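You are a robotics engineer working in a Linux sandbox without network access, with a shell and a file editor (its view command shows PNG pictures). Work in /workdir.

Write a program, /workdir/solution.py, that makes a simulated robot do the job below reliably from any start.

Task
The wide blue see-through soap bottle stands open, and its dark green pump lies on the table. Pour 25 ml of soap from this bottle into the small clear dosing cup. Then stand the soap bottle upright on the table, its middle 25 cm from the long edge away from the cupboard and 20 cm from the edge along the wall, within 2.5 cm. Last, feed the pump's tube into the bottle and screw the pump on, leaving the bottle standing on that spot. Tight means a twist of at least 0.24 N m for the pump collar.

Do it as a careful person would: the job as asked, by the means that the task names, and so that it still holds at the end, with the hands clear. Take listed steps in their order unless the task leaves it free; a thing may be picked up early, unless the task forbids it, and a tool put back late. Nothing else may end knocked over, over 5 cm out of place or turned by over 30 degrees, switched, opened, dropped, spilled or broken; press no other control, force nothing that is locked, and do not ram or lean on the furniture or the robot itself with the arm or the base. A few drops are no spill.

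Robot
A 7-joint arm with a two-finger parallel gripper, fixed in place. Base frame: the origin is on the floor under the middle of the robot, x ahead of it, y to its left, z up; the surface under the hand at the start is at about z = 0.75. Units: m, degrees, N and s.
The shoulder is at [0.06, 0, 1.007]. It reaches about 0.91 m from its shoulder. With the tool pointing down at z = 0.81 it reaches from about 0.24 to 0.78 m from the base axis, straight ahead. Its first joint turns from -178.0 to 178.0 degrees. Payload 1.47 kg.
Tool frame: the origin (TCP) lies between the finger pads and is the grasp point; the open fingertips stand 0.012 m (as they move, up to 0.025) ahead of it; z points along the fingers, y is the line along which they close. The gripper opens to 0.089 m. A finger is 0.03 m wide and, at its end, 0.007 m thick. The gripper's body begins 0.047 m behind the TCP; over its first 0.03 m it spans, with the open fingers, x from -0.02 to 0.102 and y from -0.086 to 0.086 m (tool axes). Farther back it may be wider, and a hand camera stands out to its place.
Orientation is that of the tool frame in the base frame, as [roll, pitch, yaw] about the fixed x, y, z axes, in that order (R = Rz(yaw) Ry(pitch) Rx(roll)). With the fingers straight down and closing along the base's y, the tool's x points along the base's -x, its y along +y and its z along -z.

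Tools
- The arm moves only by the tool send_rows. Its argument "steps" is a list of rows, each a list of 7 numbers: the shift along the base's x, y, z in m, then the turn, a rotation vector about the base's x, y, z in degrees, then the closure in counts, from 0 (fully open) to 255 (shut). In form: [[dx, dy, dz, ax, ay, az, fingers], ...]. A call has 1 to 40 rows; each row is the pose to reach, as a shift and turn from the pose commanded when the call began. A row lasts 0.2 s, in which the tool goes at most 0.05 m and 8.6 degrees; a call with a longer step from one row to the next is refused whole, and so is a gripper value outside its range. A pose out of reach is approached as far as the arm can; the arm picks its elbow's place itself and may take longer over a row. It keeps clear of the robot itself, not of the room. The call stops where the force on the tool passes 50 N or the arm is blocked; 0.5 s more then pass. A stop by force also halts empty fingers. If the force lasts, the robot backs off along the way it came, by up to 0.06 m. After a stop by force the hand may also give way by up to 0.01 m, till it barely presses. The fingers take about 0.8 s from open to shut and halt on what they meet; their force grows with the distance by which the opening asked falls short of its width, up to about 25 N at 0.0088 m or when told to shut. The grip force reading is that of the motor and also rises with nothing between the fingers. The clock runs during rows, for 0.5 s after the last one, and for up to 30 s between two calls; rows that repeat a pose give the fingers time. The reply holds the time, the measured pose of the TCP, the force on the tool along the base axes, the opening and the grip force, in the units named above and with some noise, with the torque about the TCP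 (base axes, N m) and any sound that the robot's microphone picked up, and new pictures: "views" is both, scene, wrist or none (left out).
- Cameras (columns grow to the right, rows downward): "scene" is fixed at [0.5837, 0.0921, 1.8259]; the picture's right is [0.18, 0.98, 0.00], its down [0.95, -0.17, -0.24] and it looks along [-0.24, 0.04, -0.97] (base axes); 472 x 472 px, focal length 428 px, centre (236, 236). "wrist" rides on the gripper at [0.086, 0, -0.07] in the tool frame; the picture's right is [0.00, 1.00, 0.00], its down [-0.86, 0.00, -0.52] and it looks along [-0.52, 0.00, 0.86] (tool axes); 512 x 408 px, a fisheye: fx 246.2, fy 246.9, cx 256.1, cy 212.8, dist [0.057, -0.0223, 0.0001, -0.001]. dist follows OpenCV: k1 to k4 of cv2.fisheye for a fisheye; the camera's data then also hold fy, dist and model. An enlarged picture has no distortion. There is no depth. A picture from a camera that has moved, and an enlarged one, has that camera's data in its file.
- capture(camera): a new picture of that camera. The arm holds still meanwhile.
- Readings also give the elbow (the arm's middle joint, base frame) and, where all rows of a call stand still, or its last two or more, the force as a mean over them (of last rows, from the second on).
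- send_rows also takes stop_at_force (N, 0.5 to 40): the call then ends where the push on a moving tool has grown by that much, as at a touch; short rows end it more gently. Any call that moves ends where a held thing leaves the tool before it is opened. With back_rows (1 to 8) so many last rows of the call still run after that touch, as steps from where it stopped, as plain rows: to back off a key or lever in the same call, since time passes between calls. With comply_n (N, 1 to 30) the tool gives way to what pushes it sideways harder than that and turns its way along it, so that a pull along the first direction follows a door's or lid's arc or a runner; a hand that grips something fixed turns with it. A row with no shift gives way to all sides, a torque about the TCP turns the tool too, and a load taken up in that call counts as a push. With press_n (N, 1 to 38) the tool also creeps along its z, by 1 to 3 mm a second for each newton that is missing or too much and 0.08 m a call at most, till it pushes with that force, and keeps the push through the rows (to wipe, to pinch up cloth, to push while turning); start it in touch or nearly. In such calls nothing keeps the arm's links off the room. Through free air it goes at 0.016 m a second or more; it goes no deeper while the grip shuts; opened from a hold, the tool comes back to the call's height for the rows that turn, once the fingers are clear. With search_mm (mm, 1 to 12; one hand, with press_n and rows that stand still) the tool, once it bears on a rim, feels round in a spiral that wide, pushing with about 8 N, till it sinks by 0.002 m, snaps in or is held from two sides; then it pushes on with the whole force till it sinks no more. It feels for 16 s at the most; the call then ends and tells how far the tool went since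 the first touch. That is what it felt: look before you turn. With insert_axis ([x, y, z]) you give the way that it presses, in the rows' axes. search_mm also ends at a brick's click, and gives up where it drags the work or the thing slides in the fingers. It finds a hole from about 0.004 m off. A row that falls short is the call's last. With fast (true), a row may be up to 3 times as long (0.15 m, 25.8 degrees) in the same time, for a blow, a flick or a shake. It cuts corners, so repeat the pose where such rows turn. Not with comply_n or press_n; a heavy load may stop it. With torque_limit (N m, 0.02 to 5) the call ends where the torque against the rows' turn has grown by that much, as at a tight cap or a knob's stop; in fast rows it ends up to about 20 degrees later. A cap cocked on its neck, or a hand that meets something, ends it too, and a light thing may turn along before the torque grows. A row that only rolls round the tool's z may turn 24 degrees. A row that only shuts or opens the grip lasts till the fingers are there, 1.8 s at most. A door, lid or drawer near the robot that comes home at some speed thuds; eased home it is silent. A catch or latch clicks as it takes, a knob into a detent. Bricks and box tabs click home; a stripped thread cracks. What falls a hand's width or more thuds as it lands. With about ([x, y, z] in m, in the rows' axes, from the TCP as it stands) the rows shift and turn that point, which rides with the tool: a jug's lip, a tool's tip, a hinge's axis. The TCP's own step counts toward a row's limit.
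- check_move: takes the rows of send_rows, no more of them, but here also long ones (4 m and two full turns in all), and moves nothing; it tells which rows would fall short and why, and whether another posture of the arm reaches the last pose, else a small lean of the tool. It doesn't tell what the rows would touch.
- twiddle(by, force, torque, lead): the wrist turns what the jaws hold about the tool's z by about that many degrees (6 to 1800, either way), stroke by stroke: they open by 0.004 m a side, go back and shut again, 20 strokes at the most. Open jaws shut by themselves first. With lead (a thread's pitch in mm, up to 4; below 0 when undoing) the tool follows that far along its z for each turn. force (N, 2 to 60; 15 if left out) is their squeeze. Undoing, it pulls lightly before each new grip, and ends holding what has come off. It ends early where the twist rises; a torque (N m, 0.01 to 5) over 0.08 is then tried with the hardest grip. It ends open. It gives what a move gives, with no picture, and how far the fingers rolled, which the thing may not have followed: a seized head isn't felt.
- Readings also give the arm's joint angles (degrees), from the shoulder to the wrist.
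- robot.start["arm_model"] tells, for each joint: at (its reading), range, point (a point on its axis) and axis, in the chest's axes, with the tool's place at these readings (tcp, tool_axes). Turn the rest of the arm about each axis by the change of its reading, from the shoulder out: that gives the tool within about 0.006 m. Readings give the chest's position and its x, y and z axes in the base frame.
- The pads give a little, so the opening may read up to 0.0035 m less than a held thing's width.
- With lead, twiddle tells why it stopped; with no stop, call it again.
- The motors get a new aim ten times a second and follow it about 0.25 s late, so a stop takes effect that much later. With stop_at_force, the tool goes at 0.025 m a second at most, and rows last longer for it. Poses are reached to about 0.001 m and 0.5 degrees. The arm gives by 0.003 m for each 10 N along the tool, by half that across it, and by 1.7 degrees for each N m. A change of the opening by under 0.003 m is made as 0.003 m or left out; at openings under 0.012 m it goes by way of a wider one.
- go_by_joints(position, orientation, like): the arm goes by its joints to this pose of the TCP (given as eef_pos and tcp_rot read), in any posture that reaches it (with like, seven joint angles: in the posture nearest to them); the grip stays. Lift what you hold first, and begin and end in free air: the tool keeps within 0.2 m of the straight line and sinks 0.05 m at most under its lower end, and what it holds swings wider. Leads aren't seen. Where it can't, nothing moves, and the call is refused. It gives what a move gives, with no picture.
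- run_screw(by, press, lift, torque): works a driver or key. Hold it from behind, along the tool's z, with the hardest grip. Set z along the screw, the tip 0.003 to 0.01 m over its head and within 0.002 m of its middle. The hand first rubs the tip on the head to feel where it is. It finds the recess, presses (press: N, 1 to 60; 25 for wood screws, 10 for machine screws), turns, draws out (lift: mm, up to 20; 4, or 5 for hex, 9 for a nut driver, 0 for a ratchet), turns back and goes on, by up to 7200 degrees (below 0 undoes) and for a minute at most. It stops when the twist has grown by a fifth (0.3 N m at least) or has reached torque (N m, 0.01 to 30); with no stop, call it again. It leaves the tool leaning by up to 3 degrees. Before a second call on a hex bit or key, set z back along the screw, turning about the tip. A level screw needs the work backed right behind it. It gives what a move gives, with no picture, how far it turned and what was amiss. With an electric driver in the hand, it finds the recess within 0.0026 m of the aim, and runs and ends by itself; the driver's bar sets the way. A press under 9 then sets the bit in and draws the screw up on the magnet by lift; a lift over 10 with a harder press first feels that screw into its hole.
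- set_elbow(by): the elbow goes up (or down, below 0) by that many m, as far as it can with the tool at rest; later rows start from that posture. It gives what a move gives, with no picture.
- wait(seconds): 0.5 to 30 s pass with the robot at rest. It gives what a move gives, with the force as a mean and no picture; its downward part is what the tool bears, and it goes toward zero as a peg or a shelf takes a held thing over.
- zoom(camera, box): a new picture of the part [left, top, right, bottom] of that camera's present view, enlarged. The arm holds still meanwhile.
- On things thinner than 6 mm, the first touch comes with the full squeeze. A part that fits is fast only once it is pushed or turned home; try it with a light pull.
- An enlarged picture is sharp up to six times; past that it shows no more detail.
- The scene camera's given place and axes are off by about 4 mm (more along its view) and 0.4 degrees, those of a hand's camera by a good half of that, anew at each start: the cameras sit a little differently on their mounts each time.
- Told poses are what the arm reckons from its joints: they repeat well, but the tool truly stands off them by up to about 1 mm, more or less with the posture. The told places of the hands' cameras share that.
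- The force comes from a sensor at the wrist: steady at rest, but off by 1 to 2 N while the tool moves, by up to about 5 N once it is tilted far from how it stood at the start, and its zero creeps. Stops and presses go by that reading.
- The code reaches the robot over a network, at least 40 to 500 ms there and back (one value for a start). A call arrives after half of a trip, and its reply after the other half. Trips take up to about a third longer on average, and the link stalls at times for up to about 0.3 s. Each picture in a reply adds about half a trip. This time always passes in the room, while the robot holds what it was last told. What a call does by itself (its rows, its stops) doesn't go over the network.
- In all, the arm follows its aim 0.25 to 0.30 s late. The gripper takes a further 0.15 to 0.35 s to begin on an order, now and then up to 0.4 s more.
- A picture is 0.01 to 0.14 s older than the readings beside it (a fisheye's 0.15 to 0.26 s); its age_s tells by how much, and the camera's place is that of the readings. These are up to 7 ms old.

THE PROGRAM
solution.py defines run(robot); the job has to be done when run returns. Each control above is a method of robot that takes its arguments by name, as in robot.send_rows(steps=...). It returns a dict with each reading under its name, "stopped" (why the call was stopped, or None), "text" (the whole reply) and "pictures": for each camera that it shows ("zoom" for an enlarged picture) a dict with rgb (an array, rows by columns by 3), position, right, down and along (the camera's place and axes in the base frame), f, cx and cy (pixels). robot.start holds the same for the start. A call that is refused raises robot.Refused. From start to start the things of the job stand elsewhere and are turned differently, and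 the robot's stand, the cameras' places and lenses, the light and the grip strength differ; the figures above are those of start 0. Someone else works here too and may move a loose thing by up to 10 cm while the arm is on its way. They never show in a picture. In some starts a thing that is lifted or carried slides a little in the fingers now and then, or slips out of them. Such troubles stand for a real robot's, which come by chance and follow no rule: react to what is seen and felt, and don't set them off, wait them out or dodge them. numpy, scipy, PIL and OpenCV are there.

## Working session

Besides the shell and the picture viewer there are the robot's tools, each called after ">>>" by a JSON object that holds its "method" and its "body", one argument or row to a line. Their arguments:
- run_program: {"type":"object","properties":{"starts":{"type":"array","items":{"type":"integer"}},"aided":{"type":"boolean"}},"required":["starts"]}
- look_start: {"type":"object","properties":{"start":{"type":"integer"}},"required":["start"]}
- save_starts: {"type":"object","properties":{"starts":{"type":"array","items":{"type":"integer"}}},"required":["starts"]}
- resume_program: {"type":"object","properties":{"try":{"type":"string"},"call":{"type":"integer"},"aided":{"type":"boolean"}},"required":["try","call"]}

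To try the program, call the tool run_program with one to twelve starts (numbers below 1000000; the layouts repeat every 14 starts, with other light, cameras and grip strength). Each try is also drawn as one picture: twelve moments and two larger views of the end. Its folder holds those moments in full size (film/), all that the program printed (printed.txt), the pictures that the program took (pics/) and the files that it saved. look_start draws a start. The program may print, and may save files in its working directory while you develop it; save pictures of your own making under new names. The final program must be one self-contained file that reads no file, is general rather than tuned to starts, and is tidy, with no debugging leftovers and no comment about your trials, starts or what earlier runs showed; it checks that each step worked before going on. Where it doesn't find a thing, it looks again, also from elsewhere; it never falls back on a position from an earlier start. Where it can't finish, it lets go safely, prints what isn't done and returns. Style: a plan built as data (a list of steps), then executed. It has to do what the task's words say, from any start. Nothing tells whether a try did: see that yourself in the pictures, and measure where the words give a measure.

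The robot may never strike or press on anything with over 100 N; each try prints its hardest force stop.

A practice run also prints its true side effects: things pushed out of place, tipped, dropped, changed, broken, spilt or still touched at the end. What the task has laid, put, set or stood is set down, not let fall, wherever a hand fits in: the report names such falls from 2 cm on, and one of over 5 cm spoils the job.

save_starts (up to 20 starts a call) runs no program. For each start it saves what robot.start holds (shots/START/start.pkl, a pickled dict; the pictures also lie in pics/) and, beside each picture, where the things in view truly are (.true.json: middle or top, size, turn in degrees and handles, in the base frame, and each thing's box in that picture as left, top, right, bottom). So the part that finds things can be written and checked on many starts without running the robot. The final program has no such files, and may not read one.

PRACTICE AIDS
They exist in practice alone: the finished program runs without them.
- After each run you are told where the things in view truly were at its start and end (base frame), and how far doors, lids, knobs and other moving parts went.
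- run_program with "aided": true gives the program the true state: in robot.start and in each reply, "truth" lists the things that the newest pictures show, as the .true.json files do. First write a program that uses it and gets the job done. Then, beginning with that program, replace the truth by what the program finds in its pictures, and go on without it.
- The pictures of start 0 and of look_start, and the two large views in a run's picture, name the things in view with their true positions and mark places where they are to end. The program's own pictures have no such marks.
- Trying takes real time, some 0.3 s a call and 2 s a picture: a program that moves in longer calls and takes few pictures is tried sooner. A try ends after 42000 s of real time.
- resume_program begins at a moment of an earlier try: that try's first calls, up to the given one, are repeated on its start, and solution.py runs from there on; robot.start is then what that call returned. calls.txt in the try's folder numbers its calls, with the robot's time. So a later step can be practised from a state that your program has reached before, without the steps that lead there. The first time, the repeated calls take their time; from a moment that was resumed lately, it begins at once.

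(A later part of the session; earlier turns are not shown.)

```bash
cd /workdir; cat dev/src/d1* dev/src/d2* dev/src/d3*
```

```text
# ---------------------------------------------------------------- fitting outlines to pictures

class Shape:
    """A turned shape. Its points are (place along the axis, radius), given in millimetres.

    `solids` are convex profiles; `rings` are circles that show all round, `bands` only in front.
    """

    def __init__(self, solids, rings=(), bands=(), spacing=3.0):
        sides = []
        circles = [(*ring, 1, 0, -1, 0) for ring in rings] + [(*band, 0, 1, 0, 0) for band in bands]
        for profile in map(np.array, solids):
            steps = np.diff(profile, axis=0)
            normals = unit(steps[:, ::-1] * [-1, 1])
            circles += np.hstack([profile[1:-1], normals[:-1], normals[1:]]).tolist()
            for first, step in zip(profile, steps):
                count = math.ceil(step[0] / spacing)
                sides += [(*(first + step * (i + 0.5) / count) / 1000, -step[1] / step[0], hand)
                          for i in range(count) for hand in (-1, 1)]
        self.sides = np.reshape(sides, (-1, 4)).T
        self.circles = np.reshape([(s / 1000, r / 1000, angle, *normals) for s, r, *normals in circles
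                                   for angle in np.linspace(-np.pi, np.pi, int(6.3 * r / spacing) + 8, endpoint=False)], (-1, 7)).T

    def outline(self, base, axis, eye):
        """Points of the outline seen from `eye`, the directions across it, and which of them show."""
        base, axis = np.broadcast_arrays(np.atleast_2d(base)[:, None], np.atleast_2d(axis)[:, None])
        height = ((eye - base) * axis).sum(axis=-1)
        toward = eye - base - height[..., None] * axis
        away = np.linalg.norm(toward, axis=-1) + 1e-9
        toward = toward / away[..., None]
        aside = np.cross(axis, toward)

        def around(angle):
            return np.cos(angle)[..., None] * toward + np.sin(angle)[..., None] * aside

        s, r, slope, hand = self.sides
        cosine = (r + slope * (s - height)) / away
        out = around(hand * np.arccos(np.clip(cosine, -1, 1)))
        sides = base + s[:, None] * axis + r[:, None] * out, out + slope[:, None] * axis, np.abs(cosine) < 1
        s, r, angle, *normals = self.circles
        points = base + s[:, None] * axis + r[:, None] * around(angle)
        before, after = (ns * (height - s) + nr * (away * np.cos(angle) - r) > 0 for ns, nr in (normals[:2], normals[2:]))
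        circles = points, np.cross(points - eye, around(angle + np.pi / 2)), before != after
        return joined(sides, circles)


def joined(*outlines):
    return tuple(np.concatenate(parts, axis=1) for parts in zip(*outlines))


class Edges:
    """The edges of a picture, with their direction as a doubled angle."""

    def __init__(self, view):
        self.view = view
        smooth = cv2.GaussianBlur(np.log(view.rgb + 15), (0, 0), 0.9)
        gx, gy = cv2.Sobel(smooth, -1, 1, 0), cv2.Sobel(smooth, -1, 0, 1)
        strength = (gx * gx + gy * gy).sum(axis=2)
        level = strength / 2 + cv2.GaussianBlur(strength, (0, 0), 1.5) / 2 + 8 * np.median(strength)
        self.field = np.dstack([(gx * gx - gy * gy).sum(axis=2), 2 * (gx * gy).sum(axis=2)]) / level[..., None]

    def support(self, field, points, across, shows):
        """How well each outline lies along edges, from -1 to 1."""
        points, values = points[shows], np.full(shows.shape, np.nan)
        uv = self.view.pixels(points)
        du, dv = unit(self.view.pixels(points + 1e-4 * unit(across[shows] + 1e-12)) - uv + 1e-12).T
        edge = self.view.sample(field, uv)
        values[shows] = edge[:, 0] * (du * du - dv * dv) + 2 * edge[:, 1] * du * dv
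        return np.nansum(values, axis=1) / np.maximum(np.isfinite(values).sum(axis=1), 1 + shows.sum(axis=1) / 2)

    def fit(self, outline, reach, pixels):
        """The numbers within `reach` of zero whose outline lies best on the edges, and how well.

        `outline` takes rows of numbers; `pixels` is how far the outline may be off at first.
        """
        random, reach = np.random.default_rng(0), np.array(reach, float)
        rows = reach * random.uniform(-1, 1, (1500, len(reach))) * np.linspace(0, 20, 1500).clip(0, 1)[:, None]
        for blur in np.geomspace(max(pixels / 10, 2.0), 0.6, 3 + 3 * np.count_nonzero(reach)):
            scores = self.support(cv2.GaussianBlur(self.field, (0, 0), blur), *outline(rows))
            best = rows[np.argsort(-scores)[:24]]
            spread = (best[random.integers(24, size=300)] - best[random.integers(24, size=300)]) * random.uniform(0.1, 0.9, (300, 1))
            jitter = random.normal(0, 1, spread.shape) * reach * blur / pixels / 3
            rows = np.vstack([best, np.clip(best[random.integers(12, size=300)] + spread + jitter, -reach, reach)])
        return best[0], float(scores.max())

    def find(self, thing, guess, reach, frame=Pose(np.zeros(3), np.eye(3))):
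        """How a thing lies within `reach` (as for `varied`, in the frame's axes) of a guess, and how well that fits."""
        eye, local = self.view.position, in_tool(guess, frame)
        pixels = self.view.focal[0] * max(reach[:3]) / np.linalg.norm(guess.base - eye)
        change, score = self.fit(lambda rows: thing.outline(in_room(varied(local, rows), frame), eye), reach, pixels)
        return in_room(varied(local, change), frame), score

    def table_edge(self, edge, near):
        """A table's edge (outward normal, offset) made exact about a place, and how well it fits."""
        outward = np.r_[edge[0], 0]
        middle = on_table(near) + outward * (edge[1] - edge[0] @ near)
        along, steps = np.cross(UP, outward), np.linspace(-0.18, 0.18, 120)

        def outline(rows):
            points = middle + steps[:, None] * along + (rows[:, :1] + rows[:, 1:] * steps)[..., None] * outward
            return points, np.broadcast_to(outward, points.shape), np.ones(points.shape[:2], bool)

        (shift, slant), score = self.fit(outline, [0.025, 0.1], 15)
        normal = unit(outward - slant * along)
        return (normal[:2], normal @ (middle + shift * outward)), score


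# ---------------------------------------------------------------- the table and what stands on it

def beyond(edges, X):
    """How far the points X lie outside the table's edges."""
    return np.max([X[..., :2] @ normal - offset for normal, offset in edges], axis=0)


def oddness(view, hand_full):
    """How unlike the table's wood each pixel is: about 0 for wood, 1 for grey, NaN if it tells nothing."""
    red, green, blue = np.moveaxis(np.log(cv2.GaussianBlur(view.rgb, (0, 0), 1.0) + 4), -1, 0)
    tint = np.dstack([red - green, red - blue])
    if view.bend is not None:
        x, y, z = np.moveaxis(view.rays() @ view.axes.T, -1, 0)
        fingers = (y > 0.12 * z) & (np.abs(x) > 0.28 * z) & (np.abs(x) < 1.9 * y + 0.3 * z)
        tint[fingers | (y > (0.0 if hand_full else 0.5) * z) | (z < 0.55)] = np.nan
    on_top = view.sample(tint, view.pixels(Room.grid(0.02)[10:36, 25:58])).reshape(-1, 2)
    less_green, less_blue = np.moveaxis(np.nanpercentile(on_top, 60, axis=0) - tint, -1, 0)
    pale = (less_green / 0.2 + less_blue / 0.42) / 2
    return np.maximum(pale, np.abs(less_blue - 2.0 * less_green) / 0.22).astype(np.float32)


class Survey:
    """What a set of pictures tells of the table. `edges` are its near edge and the one at the wall."""

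    def __init__(self, views, edges=None, hand_full=False):
        self.views = [(view, oddness(view, hand_full)) for view in views]
        self.edges = edges or [self.edge([-1, 0], [(0.5, y) for y in np.arange(-0.1, 0.45, 0.01)]),
                               self.edge([0, 1], [(x, 0.2) for x in np.arange(0.33, 0.8, 0.01)])]
        for view, odd in self.views:
            odd[beyond(self.edges, view.on_table()) > -0.008] = np.nan

    def readings(self, X):
        """Oddness at the points X, one row for each picture."""
        return np.array([view.sample(odd, view.pixels(X)) for view, odd in self.views])

    def edge(self, outward, starts):
        """The edge that is met going outward from these places, as outward normal and offset."""
        outward, steps = np.array(outward, float), np.arange(0.0, 0.7, 0.002)
        lines = np.array(starts)[:, None] + steps[:, None] * outward
        odd = np.ma.median(np.ma.masked_invalid(self.readings(np.insert(lines, 2, TABLE_Z, axis=-1))), axis=0).filled(1.2)
        last = np.argmax(np.cumsum(np.clip(0.7 - odd, -0.25, 0.5), axis=1), axis=1)
        points = lines[np.arange(len(lines)), last] + 0.001 * outward
        normals = np.array([turn(UP, a)[:2, :2] @ outward for a in np.arange(-25, 25, 0.25)])
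        offsets = normals @ points.T
        misses = np.abs(offsets - np.median(offsets, axis=1, keepdims=True))
        best = np.minimum(misses, 0.008).mean(axis=1).argmin()
        if np.mean(misses[best] < 0.008) < 0.5:
            raise Trouble("an edge of the table does not show")
        return normals[best], np.median(offsets[best])

    def heights(self):
        """How high something may stand on each cell of the room's grid."""
        grid, votes = Room.grid(Room.CELL), []
        for level in (np.arange(15) + 0.5) * Room.CELL:
            odd = self.readings(grid + level * UP)
            seen_through = np.nansum(np.clip((0.6 - odd) / 0.3, 0, 1), axis=0)
            votes.append(np.where(np.isfinite(odd).any(axis=0), np.maximum(1 - seen_through, -0.5), 0.001))
        heights = np.argmax(np.cumsum([0 * votes[0], *votes], axis=0), axis=0) * Room.CELL
        return np.where(beyond(self.edges, grid) < -0.035, heights, 0.0)

    def candidates(self, thing, near=None):
        """The ways in which the thing most likely rests on the table, best first."""
        cell = 0.005
        grid, layers = Room.grid(cell), {}
        for height in set(thing.marks[:, 2]):
            odd = np.clip(self.readings(grid + height * UP), 0, 1)
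            layers[height] = (np.nansum(odd, axis=0) + 0.1) / (np.isfinite(odd).sum(axis=0) + 0.3)
        scores = []
        for angle in thing.headings:
            shifts = np.rint(thing.marks[:, :2] @ turn(UP, -angle)[:2, :2] / cell).astype(int)
            scores.append(sum(weight * np.roll(layers[height], -shift, (0, 1)) for shift, (*_, height, weight) in zip(shifts, thing.marks)))
        score, which = np.max(scores, axis=0), np.argmax(scores, axis=0)
        allowed = beyond(self.edges, grid) < -0.01
        if near is not None:
            allowed &= np.linalg.norm(grid[..., :2] - near[:2], axis=-1) < 0.16
        peaks = map(tuple, np.argwhere(allowed & (score == ndimage.maximum_filter(score, 11))))
        return [thing.resting(grid[peak], thing.headings[which[peak]]) for peak in sorted(peaks, key=lambda peak: -score[peak])[:4]]


# ---------------------------------------------------------------- the things of the job

def ring(radius, height):
    return [(*(radius * heading(a)[:2]), height) for a in range(0, 360, 45)]


def marks(inside, outside):
    """Weighted points, from millimetres, that lie in a thing on the table or just outside it."""
    return np.array([(*np.divide(point, 1000), sign / len(points))
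                     for points, sign in ((inside, 1), (outside, -1)) for point in points])


class Thing:
    """A turned thing: `shape` to know it by, `girth` as balls (place on its axis, radius) that cover it."""

    headings = [0]
    base_height, slope = 0.0, 90.0                              # how it rests on the table
    play = (0.015, 0.015, 0.004, 0, 0, 0, 0)                    # how far a guess of its place may be off
    FINE_PLAY = (0.005, 0.0005, 0.005, 0.3, 10, 0.3, 0)         # between the fingers, after a first fit
    good_fit = 0.38

    def settled(self, lie):
        return lie

    def outline(self, lie, eye):
        return self.shape.outline(lie.base, lie.axis, eye)

    def balls(self, lie):
        return np.array([(*(lie.base + along * lie.axis), radius) for along, radius in self.girth])

    def is_loose(self, grip):
        """Whether it lies in the fingers so far from how it should that it has to be taken anew."""
        lie = self.resting((0, 0))
        best = in_tool(lie, self.grasp(lie, min(self.grasps, key=self.grasps.get)))
        return np.linalg.norm(grip.base - best.base) > self.loose_at[0] or angle_between(grip.axis, best.axis) > self.loose_at[1]

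    def resting(self, xy, angle=0):
        side = heading(angle - 90)
        return Lie(on_table(xy, self.base_height), turn(side, self.slope) @ heading(angle), side)


class Cup(Thing):
    """Measured from its foot."""

    name = "dosing cup"
    shape = Shape([[(1, 18.3), (47, 24.15)]], rings=[(48, 24.45), (1, 18.05)], spacing=2.0)
    girth = [(0.012, 0.022), (0.036, 0.028)]
    marks = marks(ring(11, 5) + ring(17, 45), ring(36, 5) + ring(36, 45) + ring(12, 110))
    play, good_fit = (0.015, 0.015, 0.013, 0, 0, 0, 0), 0.32
    LEVELS, MILLILITRES = [0.001, 0.0092, 0.0172, 0.0244, 0.0313, 0.0376, 0.048], [0, 10, 20, 30, 40, 50, 68]

    def content(self, lie, view):
        """Millilitres of soap, by how high its yellow stands on the far wall."""
        height, angle = np.meshgrid(np.arange(0, 0.046, 0.0001), np.radians(np.r_[-50:-12, 13:51]), indexing="ij")
        away = unit((lie.base - view.position) * [1, 1, 0])
        out = np.cos(angle)[..., None] * away + np.sin(angle)[..., None] * np.cross(UP, away)
        wall = lie.base + height[..., None] * UP + (0.01765 + 0.127 * height)[..., None] * out
        red, green, blue = np.moveaxis(np.log(view.sample(view.rgb, view.pixels(wall), 0.0) + 4), -1, 0)
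        yellow = np.median(green - blue - 1.1 * (red - green), axis=1)
        wet = np.nonzero(yellow > np.median(yellow[-40:]) + 0.16)[0]
        return float(np.interp(height[wet[-1], 0] + 0.00018, self.LEVELS, self.MILLILITRES)) if len(wet) else 0.0


class Bottle(Thing):
    """Measured from its mouth, with its axis pointing out of it."""

    name = "soap bottle"
    shape = Shape([[(-134, 0), (-134, 29.1), (-128, 32.55), (-43, 32.55), (-37, 31.9), (-30.8, 29.4), (-24.9, 24.6), (-20.7, 17.4)],
                   [(-44, 31.45), (-43, 31.45), (-37.3, 30.8), (-31.4, 28.4), (-25.8, 23.9), (-21.8, 17.1)]],
                  rings=[(0, 11.25), (0, 9.1)] * 2)
    girth = [(-0.108, 0.04), (-0.075, 0.036), (-0.048, 0.035), (-0.01, 0.016)]
    marks = marks(ring(20, 50) + ring(22, 90) + ring(5, 120), ring(50, 50) + ring(48, 90) + ring(40, 120))
    base_height = 0.134
    good_fit = 0.3
    width, opening = 0.062, WIDEST
    play_in_hand, loose_at = (0.035, 0.004, 0.035, 2, 25, 2, 0), (0.018, 20)
    PITCH = 35
    grasps = dict.fromkeys(range(-180, 180, 15), 0)             # azimuth: handicap

    def grasp(self, lie, azimuth):
        R = hand_axes(azimuth, self.PITCH)
        return Pose(lie.base - 0.056 * UP - 0.004 * R[:, 2], R)

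    def way_in(self, grasp):
        back = -heading(bearing(grasp.R[:, 2]))
        return [shifted(grasp, by) for by in (0.085 * back + 0.09 * UP, 0.085 * back + 0.02 * UP, 0.04 * back, 0)]


class Pump(Thing):
    """Measured from the top of its collar toward the tip of its tube, which bends to its `side`."""

    name = "pump"
    STEM = [[(-32.9, 7.6), (-22.5, 7.6)], [(-18.5, 4.75), (-16.8, 4.75)], [(-15, 3.8), (-9, 3.8)]]
    shape = Shape(STEM + [[(-7.4, 4), (-7.4, 8.25), (-2, 8.25)], [(1, 11), (1, 13.5), (21.6, 13.5), (21.6, 6)],
                          [(24, 5.5), (31.8, 5.5)], [(31.8, 5.5), (35.4, 3.6)], [(35.4, 3.6), (42.6, 3.6)], [(42.6, 3.6), (46.1, 2.2)]],
                  bands=[(21.6, 13.5), (1, 13.5), (-7.4, 8.25), (-21.5, 7.6), (-32.9, 7.6)], spacing=1.5)
    JOINTS = np.array([(46, 0), (81, 0), (106, 1.1), (125.9, 4.2)]) / 1000      # of the tube, along and across
    TUBE = [Shape([[(0, 2.12), (35, 2.12)]]), Shape([[(0, 2.12), (25, 2.12)]]),
            Shape([[(0, 2.12), (20.1, 2.12)]], bands=[(20.1, 2.12)] * 5)]
    girth = [(-0.026, 0.02), (0.012, 0.018), (0.045, 0.012), (0.07, 0.012), (0.095, 0.012), (0.118, 0.012)]
    marks = marks([(s, 0, 13) for s in (-28, -5, 5, 15, 30)] + [(10, -8, 13), (10, 8, 13)] + [(s, 0, 22) for s in range(45, 120, 18)],
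                  [(s, w, 13) for s in (-10, 15, 45, 75, 105) for w in (-25, 25)] + [(-55, 0, 13)])
    headings = range(0, 360, 5)
    base_height, slope = 0.013, 6.6
    width, opening = 0.0274, 0.05
    play = (0.015, 0.015, 0.005, 5, 5, 10, 180)
    play_in_hand, loose_at = (0.014, 0.004, 0.014, 4, 20, 4, 0), (0.01, 20)
    grasps = {45: 0, 55: 3, 75: 12, 95: 12, 115: 12}            # pitch: handicap

    def settled(self, lie):
        level = unit(np.cross(UP, lie.axis))
        return lie._replace(side=math.copysign(1, level @ lie.side) * level)

    def outline(self, lie, eye):
        joints = [lie.base + along * lie.axis + across * lie.side for along, across in self.JOINTS]
        tube = [shape.outline(a, unit(b - a), eye) for shape, a, b in zip(self.TUBE, joints, joints[1:])]
        return joined(super().outline(lie, eye), *tube)

    def grasp(self, lie, pitch):
        return Pose(on_table(lie.base + 0.004 * lie.axis, 0.0295), hand_axes(bearing(lie.axis), pitch))

    def way_in(self, grasp):
        return [shifted(grasp, -back * grasp.R[:, 2]) for back in (0.14, 0.05, 0.02, 0)]


class PumpHead(Thing):
    """What shows of the pump when it sits on the bottle; its nozzle points to its `side`."""

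    name = "pump's head"
    shape = Shape([[(-40, 6), (-38.5, 8.7), (-36, 9.4), (-33.5, 8.4)], [(1, 13.5), (21.6, 13.5)]] + Pump.STEM,
                  bands=[(21.6, 13.5), (1, 13.5)], spacing=1.5)
    NOZZLE = Shape([[(10, 7.0), (15, 5.4)], [(15, 5.4), (21, 4.1)], [(21, 4.1), (35, 2.9)]], spacing=1.5)
    girth = [(-0.03, 0.038), (0.012, 0.018)]
    play, good_fit = (0.005, 0.005, 0.012, 0, 0, 0, 180), 0.3
    SEATED, RESTING, PERCHED = 0.003, 0.008, 0.021              # heights of its base over the bottle's mouth

    def outline(self, lie, eye):
        nozzle = self.NOZZLE.outline(lie.base - 0.036 * lie.axis, unit(lie.side + 0.18 * lie.axis), eye)
        return joined(super().outline(lie, eye), nozzle)


CUP, BOTTLE, PUMP, HEAD = Cup(), Bottle(), Pump(), PumpHead()
```

```bash
cd /workdir; cat dev/src/e1*
```

```text
# ---------------------------------------------------------------- finding and handling things

# Places (x, y) of the hand, with its azimuth and pitch, from which all of the table shows.
LOOKOUTS = [(0.29, 0.38, 180, 90), (0.29, 0.10, 180, 90), (0.29, -0.20, 180, 90),
            (0.40, -0.25, 0, 60), (0.42, 0.08, 0, 60), (0.40, 0.38, 0, 60),
            (0.62, 0.38, 0, 60), (0.70, 0.10, 0, 60), (0.66, -0.20, 0, 60)]


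class Worker:
    """Keeps track of the things on the table and in the hand, and moves among them."""

    def __init__(self, robot):
        self.room = Room()
        self.arm = Arm(robot, self.room)
        self.survey = self.edges = None
        self.surveys = 0
        self.places = {}                # thing: how it rests
        self.missing = {}               # thing: where it was last
        self.held = self.grip = None    # the thing in the hand, and how it lies in the tool's frame
        self.first_places = {}          # thing: how it rested when it was first picked up
        self.way_out = []               # poses that lead from the work back to free air
        self.side, self.shunned = 0, [] # the side last worked from, and those from which this step has failed

    @property
    def tilt(self):
        return angle_between(self.arm.pose.R @ self.grip.axis, UP)

    @property
    def loose(self):
        return self.held is not None and self.held.is_loose(self.grip)

    def reach(self, paths, ignore=None, mind_load=False, handicaps=None):
        """Goes to the beginning of the best of the paths, {angle: poses}, and returns its angle."""
        def cost(choice):
            failures = sum(abs(wrapped(choice.key - side)) < 50 for side in self.shunned)
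            return choice.cost + 3 * failures + (handicaps[choice.key] if handicaps else 0)

        balls = np.vstack([HAND_BALLS, self.held.balls(self.grip)]) if self.held else HAND_BALLS
        upright = (self.grip.axis, max(45, self.tilt + 2)) if self.held is BOTTLE else None
        choices = self.arm.planner.choices(paths, self.arm.q, balls if mind_load else HAND_BALLS, ignore)
        for choice in sorted(choices, key=cost)[:8]:
            if self.arm.travel(choice.q, balls, upright):
                self.side = choice.key
                return choice.key
        raise Trouble("the arm finds no free way there")

    def look_at(self, point, distance, avoid=()):
        """Aims the hand's camera at a point from a side not yet used, and returns that side."""
        sight = self.arm.mount.p + distance * unit([-0.28, 0, 0.96])
        axes = {a: hand_axes(a, 68) for a in range(-180, 180, 30) if all(abs(wrapped(a - used)) >= 60 for used in avoid)}
        return self.reach({a: [Pose(point - R @ sight, R)] for a, R in axes.items()}, mind_load=True)

    def look_out(self, x, y, azimuth, pitch):
        """A picture from about that lookout, a little elsewhere with each new survey."""
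        aside = 0.025 * heading(110 * self.surveys) * (self.surveys > 1)
        self.reach({lean: [Pose(on_table((x, y), 0.39) + aside, hand_axes(azimuth + lean, pitch))] for lean in (-10, 0, 10)})
        return self.arm.picture()

    def survey_table(self):
        self.surveys += 1
        views = []
        for lookout in LOOKOUTS:
            views.append(self.look_out(*lookout))
            if lookout in LOOKOUTS[0:3:2]:
                views.append(self.arm.overview())
        self.survey = Survey(views, self.edges)
        self.edges, self.missing, self.room.things = self.survey.edges, {}, {}
        self.room.wall = self.edges[1]
        self.room.set_clutter(np.minimum(self.survey.heights(), self.room.heights))
        for thing, lie in self.places.items():
            self.note(thing, lie)

    def search_about(self, point):
        """A survey of the table round a point, seen from two sides and from above."""
        sides, views = [], []
        for _ in range(2):
            sides.append(self.look_at(on_table(point), 0.42, sides))
            views += [self.arm.picture(), self.arm.overview()]
        return Survey(views, self.edges, hand_full=self.held is not None)

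    def find(self, thing):
        last = self.missing.pop(thing, None)
        survey = self.survey if last is None else self.search_about(last)
        for guess in survey.candidates(thing, last):
            try:
                self.look_at(thing.balls(guess)[:, :3].mean(axis=0), 0.3)
            except Trouble:
                continue
            lie = self.sight(thing, guess)
            if lie is not None:
                return self.note(thing, lie)
        self.survey = None
        raise Trouble(f"the {thing.name} is nowhere to be seen")

    def sight(self, thing, guess, edges=None):
        """How a thing lies near a guess, by a close look, or None if it is not there."""
        edges = edges or Edges(self.arm.close_up(thing.balls(guess)))
        if thing is self.held:
            for play in (thing.play_in_hand, thing.FINE_PLAY):
                guess, score = edges.find(thing, guess, play, self.arm.pose)
        else:
            lie, score = edges.find(thing, guess, thing.play)
            guess = thing.settled(lie)
        return guess if score > thing.good_fit else None

    def note(self, thing, lie):
        self.places[thing] = lie
        self.room.put(thing, thing.balls(lie))

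    def forget(self, thing):
        self.places.pop(thing, None)
        self.room.things.pop(thing, None)

    def miss(self, thing, point):
        """Notes that a thing is somewhere about a point, and keeps the arm off all that part of the table."""
        self.forget(thing)
        self.missing[thing] = point
        self.room.things[thing] = np.array([[*on_table(point, thing.base_height - 0.08), 0.15]])

    def confirm(self, thing, edges=None):
        """Looks whether a thing still rests where it did, and returns its exact lie."""
        lie = self.sight(thing, self.places[thing], edges)
        if lie is None:
            self.miss(thing, self.places[thing].base)
            raise Trouble(f"the {thing.name} is not where it was")
        self.note(thing, lie)
        return lie

    def check_grip(self):
        """Looks how the held thing lies in the fingers, for it may have slid."""
        lie = self.sight(self.held, in_room(self.grip, self.arm.pose))
        if lie is None or not self.still_held():
            raise Trouble(f"the {self.held.name} does not show in the fingers")
        self.grip = in_tool(lie, self.arm.pose)

    def check_firm_grip(self):
        self.check_grip()
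        if self.loose:
            raise Trouble(f"the {self.held.name} has slid in the fingers")

    def holding(self, base, axis, R):
        """The pose, with axes near R, that brings the held thing's base and axis there."""
        R = turn_onto(R @ self.grip.axis, axis) @ R
        return Pose(base - R @ self.grip.base, R)

    def take(self, thing):
        def path(angle):
            return thing.way_in(thing.grasp(self.places[thing], angle))

        self.arm.open_to(thing.opening)
        angle = self.reach({angle: path(angle) for angle in thing.grasps}, ignore=thing, handicaps=thing.grasps)
        for stage in (1, 2, 3):
            if stage < 3:
                self.confirm(thing)
            self.way_out = path(angle)[stage - 1::-1]
            self.arm.move(path(angle)[stage], 0.015)
        lie = self.confirm(thing)
        if np.linalg.norm(path(angle)[-1].p - self.arm.pose.p) > 0.007:
            raise Trouble(f"the {thing.name} is not between the fingers")
        self.arm.shut()
        if abs(self.arm.opening - thing.width) > 0.004:
            self.arm.open_to(thing.opening)
            raise Trouble(f"the fingers did not shut on the {thing.name} as they should")
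        self.held, self.grip = thing, in_tool(lie, self.arm.pose)
        self.first_places.setdefault(thing, thing.resting(lie.base, bearing(lie.axis)))
        self.forget(thing)
        self.way_out = []
        self.arm.move(shifted(self.arm.pose, 0.07 * UP), 0.015)
        self.check_grip()

    def lower(self, pose, force=3.5):
        """Goes down toward a pose, and a little past it, till something bears; returns how far above it."""
        for _ in range(3):
            before = self.arm.pose.p[2]
            self.arm.line(shifted(pose, -0.012 * UP), 0.01, stop_at_force=force)
            above = self.arm.pose.p[2] - pose.p[2]
            if above < 0.004 or before - self.arm.pose.p[2] < 0.002 or not self.still_held():
                break
        return above

    def set_down(self, lie):
        """Sets the held thing down to rest as `lie`, and lets go of it."""
        def path(angle):
            down = self.holding(lie.base, lie.axis, thing.grasp(lie, angle).R)
            return [shifted(down, 0.07 * UP), *thing.way_in(down)[::-1]]

        thing = self.held
        angle = self.reach({angle: path(angle) for angle in thing.grasps})
        self.check_grip()
        above, down = path(angle)[:2]
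        self.way_out = [above]
        self.arm.move(shifted(down, 0.045 * UP))
        if not -0.011 < self.lower(down) < 0.012:
            raise Trouble(f"the {thing.name} did not meet the table where it should")
        self.let_go(thing.opening)
        self.note(thing, lie)
        self.way_out = thing.way_in(self.arm.pose)[-2::-1]
        self.withdraw()
        self.confirm(thing)

    def let_go(self, opening):
        self.arm.open_to(opening)
        self.held = self.grip = None

    def still_held(self):
        return self.held is None or self.arm.opening > self.held.width - 0.006

    def withdraw(self):
        """Backs out of the work into free air."""
        while self.way_out:
            self.arm.line(self.way_out.pop(0), 0.02)

    def recover(self):
        """After trouble: notices a thing that has left the fingers, and backs out."""
        self.arm.rest(1.0)
        if not self.still_held():
            print(f"the {self.held.name} slipped out of the fingers")
            self.miss(self.held, in_room(self.grip, self.arm.pose).base)
            self.let_go(WIDEST)
        self.withdraw()
```

```bash
cd /workdir; cat dev/src/e2* dev/src/f_*; cat dev/x5.py
```

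```text
# ---------------------------------------------------------------- the job

DOSE = 25.0                     # ml
SPOT = (0.25, 0.20)             # from the table's near edge and from its edge at the wall
TIGHT = 0.24                    # N m
TRICKLE = 0.45                  # degrees from one look to the next while the soap runs
AFTERFLOW, LAG = 2.2, 1.4       # the ml, and the seconds' worth of its stream, that follow when the bottle is tipped back


class Job(Worker):
    """The steps of the job, and how far it has come."""

    def __init__(self, robot):
        super().__init__(robot)
        self.spot = None
        self.dose, self.dry_tilt = 0.0, 77.0
        self.camera_checked = self.fed = self.screwed = self.tight = self.finished = False

    @property
    def dosed(self):
        return self.dose > DOSE - 2.5

    def on_spot(self, within):
        return BOTTLE in self.places and np.linalg.norm(self.places[BOTTLE].base[:2] - self.spot) < within

    def free_hand(self):
        if self.held:
            self.set_down(BOTTLE.resting(self.spot) if self.held is BOTTLE and self.dosed else self.first_places[self.held])

    def look_over_table(self):
        self.free_hand()
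        self.survey_table()

    def check_camera(self):
        """Sees the cup from three sides: what does not agree is the error in the camera's told place."""
        sides, rows, seen = [], [], []
        for _ in range(3):
            sides.append(self.look_at(self.places[CUP].base + 0.024 * UP, 0.26, sides))
            seen.append(self.confirm(CUP).base - TABLE_Z * UP)
            rows.append(np.hstack([np.eye(3)[:, :2], self.arm.pose.R]))
        solution, squares = np.linalg.lstsq(np.vstack(rows), np.ravel(seen), rcond=None)[:2]
        if squares[0] > 0.004 ** 2:
            raise Trouble("the views of the cup do not agree")
        self.arm.camera_error += solution[2:]
        self.note(CUP, CUP.resting(solution[:2]))
        self.camera_checked = True

    def measure_spot(self):
        def spot(edges):
            return np.linalg.solve([normal for normal, _ in edges], [offset for _, offset in edges] - np.array(SPOT))

        picture = Edges(self.look_out(*LOOKOUTS[0]))
        edges, scores = zip(*(picture.table_edge(edge, spot(self.edges)) for edge in self.edges))
        if min(scores) < 0.4:
            self.survey = self.edges = None
            raise Trouble("the table's edges do not show clearly")
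        self.edges, self.spot = edges, spot(edges)

    def take_bottle(self):
        self.free_hand()
        self.take(BOTTLE)

    def pouring(self, azimuth, tilt):
        """The pose in which the tilted bottle's lip is over the cup, and its foot clear of the table."""
        ahead, cos, sin = heading(azimuth), math.cos(math.radians(tilt)), math.sin(math.radians(tilt))
        height = max(0.076, 0.035 + 0.134 * cos + 0.0225 * sin) + 0.002 * max(0, 60 - tilt)
        cup = self.places[CUP].base
        easier = 0.008 * max(0, 70 - tilt) * (0.5 * heading(bearing(cup)) - cup)     # toward the middle of the arm's reach
        lip = on_table(cup + 0.002 * ahead + easier, height)
        return self.holding(lip + 0.01 * (sin * UP - cos * ahead), cos * UP + sin * ahead, hand_axes(azimuth, BOTTLE.PITCH + tilt))

    def read_cup(self, confirm=True):
        """Reads how much soap shows in the cup; returns the time of that reading."""
        view = self.arm.close_up(CUP.balls(self.places[CUP]))
        self.dose = CUP.content(self.confirm(CUP, Edges(view)) if confirm else self.places[CUP], view)
        return self.arm.reply["t"]

    def tip(self, azimuth, by, rows):
        """Tips the hand by just so much, and keeps the lip over the cup."""
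        here, aim = self.arm.pose, self.pouring(azimuth, self.tilt + by)
        R = turn(heading(azimuth + 90), by) @ here.R
        stopped = self.arm.follow(between(here, Pose(aim.p + (aim.R - R) @ self.grip.base, R), np.arange(1, rows + 1) / rows))
        if stopped:
            raise Trouble(f"the hand did not tip: {stopped}")

    def tip_till_soap_comes(self, azimuth):
        self.read_cup()
        before = self.dose
        while self.dose < before + 1:
            self.check_firm_grip()
            if self.tilt > 104:
                raise Trouble("no soap comes")
            self.tip(azimuth, *((1.3, 5) if before < 6 else (TRICKLE, 1)))
            self.arm.rest(0.5)
            self.read_cup()

    def trickle(self, azimuth):
        """Keeps a thin stream going till the soap in the cup and what will still follow make up the dose."""
        time, rate = self.read_cup(confirm=False), 0.0
        poured = self.dose
        while poured + AFTERFLOW + LAG * rate < DOSE - 1:
            self.tip(azimuth, TRICKLE, 1)
            before, then = self.dose, time
            time = self.read_cup(confirm=False)
            rate = (rate + (self.dose - before) / (time - then)) / 2
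            poured = max(self.dose, poured + 1.5)       # the level shows late while the soap only drips

    def pour(self):
        azimuth = self.reach({a: [self.pouring(a, tilt) for tilt in (40, 55, 70, 85, 100)] for a in range(-180, 180, 15)},
                             ignore=CUP, mind_load=True)
        for tilt in (55, 70, self.dry_tilt):
            self.confirm(CUP)
            self.check_firm_grip()
            self.way_out.insert(0, self.arm.pose)
            self.arm.move(self.pouring(azimuth, tilt), 0.015)
        self.tip_till_soap_comes(azimuth)
        self.dry_tilt = self.tilt - 4
        self.trickle(azimuth)
        self.tip(azimuth, -10, 3)
        self.arm.rest(3.0)
        self.arm.move(self.way_out.pop(0), 0.015)
        self.arm.rest(2.0)
        self.read_cup()
        if not self.dosed:
            raise Trouble(f"only {self.dose:.1f} ml are in the cup")

    def stand_bottle(self):
        self.set_down(BOTTLE.resting(self.spot))

    def feeding(self, azimuth, height):
        """The pose in which the pump's base is so high over the mouth, its tube in the mouth's middle."""
        R = self.holding(0, -UP, hand_axes(azimuth, 38) @ turn(UP, 180)).R
        bend = np.interp(height, *PUMP.JOINTS.T) * self.grip.side
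        return Pose(on_table(self.places[BOTTLE].base, BOTTLE.base_height + height) - R @ (self.grip.base + bend), R)

    def feed_tube(self):
        heights = (0.138, 0.10, 0.055, 0.031)
        azimuth = self.reach({a: [shifted(self.feeding(a, 0.15), -0.08 * heading(a)), *(self.feeding(a, h) for h in (*heights, 0.005))]
                              for a in range(-180, 180, 15)}, ignore=BOTTLE)
        self.way_out = [self.arm.pose]
        self.check_firm_grip()
        self.confirm(BOTTLE)
        self.arm.move(self.feeding(azimuth, heights[0]), 0.015)
        for height, following in zip(heights, (*heights[1:], HEAD.RESTING)):
            self.way_out.insert(0, self.arm.pose)
            self.check_firm_grip()
            self.confirm(BOTTLE)
            self.arm.line(self.feeding(azimuth, height), 0.01, stop_at_force=3.5)
            if following == HEAD.RESTING:
                above = self.lower(self.feeding(azimuth, following))
            else:
                self.arm.line(self.feeding(azimuth, following), 0.01, stop_at_force=3.5)
                above = self.arm.pose.p[2] - self.feeding(azimuth, following).p[2]
            if above > 0.006 or not self.still_held():
                raise Trouble("the pump caught on the bottle's mouth")
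        pose, head = self.arm.pose, in_room(self.grip, self.arm.pose)
        self.let_go(0.055)
        self.note(HEAD, Lie(head.base, -UP, heading(bearing(head.side))))
        self.fed = True
        back = shifted(pose, -0.06 * pose.R[:, 2])
        self.way_out = [back, shifted(back, 0.1 * UP)]

    def sight_head(self):
        """Looks at the bottle and the pump on it; returns how high the pump's base is over the mouth."""
        edges = Edges(self.arm.close_up(np.vstack([HEAD.balls(self.places[HEAD]), BOTTLE.balls(self.places[BOTTLE])])))
        mouth = self.confirm(BOTTLE, edges).base
        head = self.sight(HEAD, Lie(mouth + 0.012 * UP, -UP, self.places[HEAD].side), edges)
        if head is None:
            self.fed = self.screwed = self.tight = False
            self.forget(HEAD)
            self.miss(PUMP, mouth)
            raise Trouble("the pump is not on the bottle")
        self.note(HEAD, head)
        return head.base[2] - mouth[2]

    def grip_collar(self, sweep, height):
        """Takes the collar from above, with the nozzle between the fingers and room to turn."""
        def path(lean):
            azimuth, at = bearing(self.places[HEAD].side) + lean, on_table(self.places[BOTTLE].base, BOTTLE.base_height + height)
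            return [Pose(at + 0.08 * UP, hand_axes(azimuth, 90)), *(Pose(at, hand_axes(azimuth - a, 90)) for a in range(0, sweep + 1, 30))]

        self.arm.open_to(0.06)
        for _ in range(3):
            expected = self.places[HEAD].side
            lean = self.reach({lean: path(lean) for lean in (0, 180)}, ignore=HEAD)
            over = self.sight_head()
            if angle_between(expected, self.places[HEAD].side) < 25:
                break
        above, at = path(lean)[:2]
        self.arm.move(above)
        self.way_out = [above]
        if self.arm.line(at, 0.01, stop_at_force=5):
            raise Trouble("the fingers met something on their way to the collar")
        self.arm.shut()
        if abs(self.arm.opening - PUMP.width) > 0.003:
            self.arm.open_to(0.06)
            raise Trouble("the fingers did not shut on the collar")
        return over

    def twist(self, press, sweep, pace, limit):
        """Presses the collar down and turns it clockwise; returns the twist that it then bears."""
        start = self.arm.pose
        self.arm.follow([start] * 8, press_n=press)
        pose, zero = self.arm.pose, self.arm.reply["ft_torque"][2]
        self.arm.follow([Pose(pose.p, turn(UP, -a) @ pose.R) for a in range(pace, sweep + 1, pace)], press_n=press, torque_limit=limit)
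        torque = self.arm.reply["ft_torque"][2] - zero
        head = self.places[HEAD]
        self.places[HEAD] = head._replace(side=heading(bearing(self.arm.pose.R @ start.R.T @ head.side)))
        return torque

    def release_collar(self):
        self.arm.follow([self.arm.pose] * 5, press_n=1)
        self.arm.open_to(0.06)
        self.way_out = [shifted(self.arm.pose, 0.08 * UP)]

    def screw_pump(self):
        self.grip_collar(180, 0.008)
        torque = self.twist(18, 180, 10, 0.09)
        self.release_collar()
        self.screwed = torque > 0.08

    def tighten(self):
        self.tight = True

    def leave(self):
        self.finished = True


# ---------------------------------------------------------------- the plan

Step = namedtuple("Step", "title act due tries")

# The first step that is due is done next, so a step is done again if its result is lost.
PLAN = [
    Step("set down what has slid in the fingers", Job.free_hand, lambda job: job.loose, 8),
    Step("look over the table", Job.look_over_table, lambda job: job.survey is None, 8),
    Step("find the dosing cup", lambda job: job.find(CUP), lambda job: not job.dosed and CUP not in job.places, 6),
    Step("check the hand's camera", Job.check_camera, lambda job: not job.camera_checked, 4),
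    Step("measure out the bottle's spot", Job.measure_spot, lambda job: job.spot is None, 3),
    Step("find the soap bottle", lambda job: job.find(BOTTLE), lambda job: job.held is not BOTTLE and BOTTLE not in job.places, 8),
    Step("pick up the bottle", Job.take_bottle,
         lambda job: job.held is not BOTTLE and not job.fed and not (job.dosed and job.on_spot(0.012)), 8),
    Step("pour the dose into the cup", Job.pour, lambda job: not job.dosed, 6),
    Step("stand the bottle on its spot", Job.stand_bottle, lambda job: job.held is BOTTLE, 6),
    Step("find the pump", lambda job: job.find(PUMP), lambda job: not job.fed and job.held is None and PUMP not in job.places, 8),
    Step("pick up the pump", lambda job: job.take(PUMP), lambda job: not job.fed and job.held is None, 8),
    Step("feed the tube into the bottle", Job.feed_tube, lambda job: not job.fed, 8),
    Step("screw the pump down", Job.screw_pump, lambda job: not job.screwed, 10),
    Step("tighten the collar", Job.tighten, lambda job: not job.tight, 4),
    Step("check the work and take the hand away", Job.leave, lambda job: not job.finished, 4),
]


def attempt(job, title, act, refusal):
    """Does a step and backs out of it; returns whether it worked."""
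    try:
        act(job)
        job.withdraw()
        return True
    except (Trouble, refusal) as trouble:
        print(f"{title}: {trouble}")
        job.recover()
        return False


def run(robot):
    job, tries, failed_sides = Job(robot), Counter(), defaultdict(list)
    while step := next((step for step in PLAN if step.due(job)), None):
        tries[step.title] += 1
        job.shunned = failed_sides[step.title]
        if tries[step.title] > step.tries:
            attempt(job, "let go", Job.free_hand, robot.Refused)
            print("Not done:", "; ".join(step.title for step in PLAN if step.due(job)))
            return
        if not attempt(job, step.title, step.act, robot.Refused):
            job.shunned.append(job.side)
    print(f"Done, with {job.dose:.1f} ml in the cup.")
def rel(tag):
    J[0].arm.picture(); b, c, s = TRUTH['soap pump bottle'], TRUTH['pump collar'], TRUTH['pump swivel']
    print(f"   {tag}: bottle {b['centre']} yaw {b['yaw']} tilt {b['tilt']} collar {c['yaw']} rel {wrapped(c['yaw']-b['yaw'])} pivot {s['pivot']} swivel {s['now']} pump {TRUTH['soap pump']['now']}")
def over(job, sweep=60):
    arm = job.arm
    def path(lean):
        azimuth, at = bearing(job.places[HEAD].side) + lean, on_table(job.places[HEAD].base, 0.142)
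        return [Pose(at + 0.08 * UP, hand_axes(azimuth, 90)), *(Pose(at, hand_axes(azimuth - a, 90)) for a in range(0, sweep + 1, 30))]
    arm.open_to(0.06)
    lean = job.reach({lean: path(lean) for lean in (0, 180)}, ignore=HEAD)
    job.sight_head(); arm.move(path(lean)[0]); return path(lean)[1]
def spin(job, press, degs, pace, **k):
    arm = job.arm; p = arm.pose
    return arm.follow([Pose(p.p, turn(UP, -pace * i) @ p.R) for i in range(1, round(abs(degs / pace)) + 1)], press_n=press, **k)
def creep(job, press, step, n, tag):
    arm = job.arm; DEBUG['moves'] = 0; out = []; y0 = arm.reply['tcp_rot'][2]; z0 = arm.pose.p[2]
    for i in range(n):
        spin(job, press, abs(step), step); out.append(f"{wrapped(arm.reply['tcp_rot'][2] - y0):.1f}:{arm.reply['ft_torque'][2]:.2f}")
    print('   ', tag, ' '.join(out), f"dz {(arm.pose.p[2]-z0)*1000:.1f}"); rel(tag)
def regrip(job, dz, sweep=60):
    arm = job.arm
    if arm.closure == 255:
        arm.follow([arm.pose] * 10, press_n=1); arm.open_to(0.06); arm.line(shifted(arm.pose, 0.08 * UP))
    arm.picture(); job.places[HEAD] = job.places[HEAD]._replace(side=heading(TRUTH['pump collar']['yaw']))
    at = over(job, sweep); arm.line(shifted(at, dz * UP)); arm.shut()
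def fine(job, tag):
    arm = job.arm; m = DEBUG.get('moves', 1); DEBUG['moves'] = 0; v = []; b = []
    arm.follow([arm.pose] * 12, press_n=1); z = arm.pose.p[2]; arm.picture()
    for i in range(8):
        p = arm.pose; arm.follow([Pose(p.p, turn(UP, 1.38) @ p.R)])
        v.append(wrapped(TRUTH['pump collar']['yaw'] - TRUTH['soap pump bottle']['yaw'] + 90) - 90); b.append(TRUTH['soap pump bottle']['yaw'])
    print(f"   {tag}: rel {np.mean(v):.2f} (turned {b[-1]-b[0]}) z {z} w {arm.opening} at {TRUTH['soap pump bottle']['centre']}"); DEBUG['moves'] = m
def relnow(): return wrapped(TRUTH['pump collar']['yaw'] - TRUTH['soap pump bottle']['yaw'] + 90) - 90
def flick(job, a, n=1):
    arm = job.arm
    for i in range(n):
        p = arm.pose; st = arm.follow([Pose(p.p, turn(UP, -a) @ p.R)] * 2, fast=True)
        if st: print('   ', st[:100])
def rows(job, press, angles, **k):
    arm = job.arm; p = arm.pose
    st = arm.follow([Pose(p.p, turn(UP, -a) @ p.R) for a in angles], press_n=press, **k)
    if st: print('   ', st[:80])
def loosen(job):
    arm = job.arm; arm.picture(); n = 0
    while relnow() < -169 and n < 16:
        if n == 0: arm.follow([arm.pose] * 12, press_n=25)
        spin(job, 25, 8 if relnow() < -173 else 3, -8 if relnow() < -173 else -3); n += 1
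    print('    loosened', relnow(), n)
def experiment(job):
    arm = job.arm; DEBUG['fits'] = DEBUG['moves'] = 0
    for press, step, hold in ((16, 9, 3), (16, 9, 3), (16, 5, 2), (16, 15, 3), (19, 9, 3), (19, 9, 2), (22, 9, 3), (22, 5, 2), (22, 15, 3), (25, 9, 3)):
        regrip(job, 0.006, 150); z = arm.pose.p[2]
        angles = np.repeat(np.arange(1, 150 // step + 1) * step, hold)[:40]
        arm.follow([arm.pose] * 12, press_n=press); rows(job, press, angles); r = arm.reply
        fine(job, f"{press} {step} {hold} Tz {r['ft_torque'][2]} F {r['force']} slid {(z - arm.pose.p[2]) * 1000:.1f}")
```

```bash
cd /workdir; grep -n "^DEBUG" solution.py; ls runs | tail -14; ls runs/028_start2 runs/026_start2 runs/026_start9; tail -25 runs/037_start2/log.txt
```

```text
1267:DEBUG = dict(dry=1, resume='028_start2')
025_start9
026_start2
026_start9
027_start2
028_start2
029_start2
030_start2
031_start2
032_start2
033_start2
034_start2
035_start2
036_start2
037_start2
runs/026_start2:
calls.txt
film
film.png
log.txt
pics
printed.txt
solution.py
state_126.3.pkl
state_167.2.pkl
state_74.5.pkl

runs/026_start9:
calls.txt
film
film.png
log.txt
pics
printed.txt
solution.py
state_150.2.pkl
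state_201.5.pkl
state_90.5.pkl

runs/028_start2:
calls.txt
film
film.png
keep_001.pkl
keep_002.pkl
keep_003.pkl
keep_004.pkl
keep_005.pkl
keep_006.pkl
keep_007.pkl
keep_008.pkl
keep_009.pkl
keep_010.pkl
keep_011.pkl
keep_012.pkl
keep_013.pkl
keep_014.pkl
keep_015.pkl
keep_016.pkl
log.txt
pics
printed.txt
solution.py
state_194.4.pkl
state_223.4.pkl
state_249.5.pkl
state_273.0.pkl
state_291.9.pkl
state_310.6.pkl
state_329.7.pkl
state_348.7.pkl
state_352.3.pkl
state_355.8.pkl
   16 9 3 Tz 0.17 F [-0.2, 0.2, 15.7] slid 1.2: rel -175.75 (turned 10.0) z 0.897 w 0.0277 at [0.542, 0.451, 0.817]
   16 9 3 Tz 0.14 F [0.9, 0.2, 15.4] slid 1.3: rel -176.62 (turned 10.0) z 0.8963 w 0.0271 at [0.541, 0.447, 0.817]
   16 5 2 Tz 0.12 F [0.5, 0.4, 15.4] slid 1.2: rel -176.62 (turned 10.0) z 0.8976 w 0.0271 at [0.544, 0.445, 0.817]
   16 15 3 Tz 0.1 F [0.2, 0.7, 15.7] slid 1.6: rel -176.50 (turned 9.0) z 0.8963 w 0.0271 at [0.545, 0.446, 0.817]
   19 9 3 Tz 0.15 F [1.0, 1.1, 18.9] slid 2.4: rel -177.50 (turned 9.0) z 0.8959 w 0.0277 at [0.546, 0.443, 0.817]
   19 9 2 Tz 0.1 F [2.0, 2.0, 18.3] slid 2.5: rel -178.12 (turned 10.0) z 0.8953 w 0.0277 at [0.549, 0.44, 0.817]
   22 9 3 Tz 0.18 F [-1.2, -0.1, 21.5] slid 5.9: rel -178.75 (turned 10.0) z 0.892 w 0.0277 at [0.548, 0.439, 0.817]
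   22 5 2 Tz 0.2 F [0.3, 0.3, 21.7] slid 3.0: rel -178.88 (turned 9.0) z 0.8953 w 0.0277 at [0.55, 0.436, 0.817]
   22 15 3 Tz 0.22 F [0.4, 0.5, 21.9] slid 3.4: rel -179.50 (turned 9.0) z 0.895 w 0.0277 at [0.55, 0.435, 0.817]
   25 9 3 Tz 0.22 F [-0.9, -1.6, 24.7] slid 13.8: rel -179.25 (turned 9.0) z 0.8853 w 0.0277 at [0.55, 0.43, 0.817]
```

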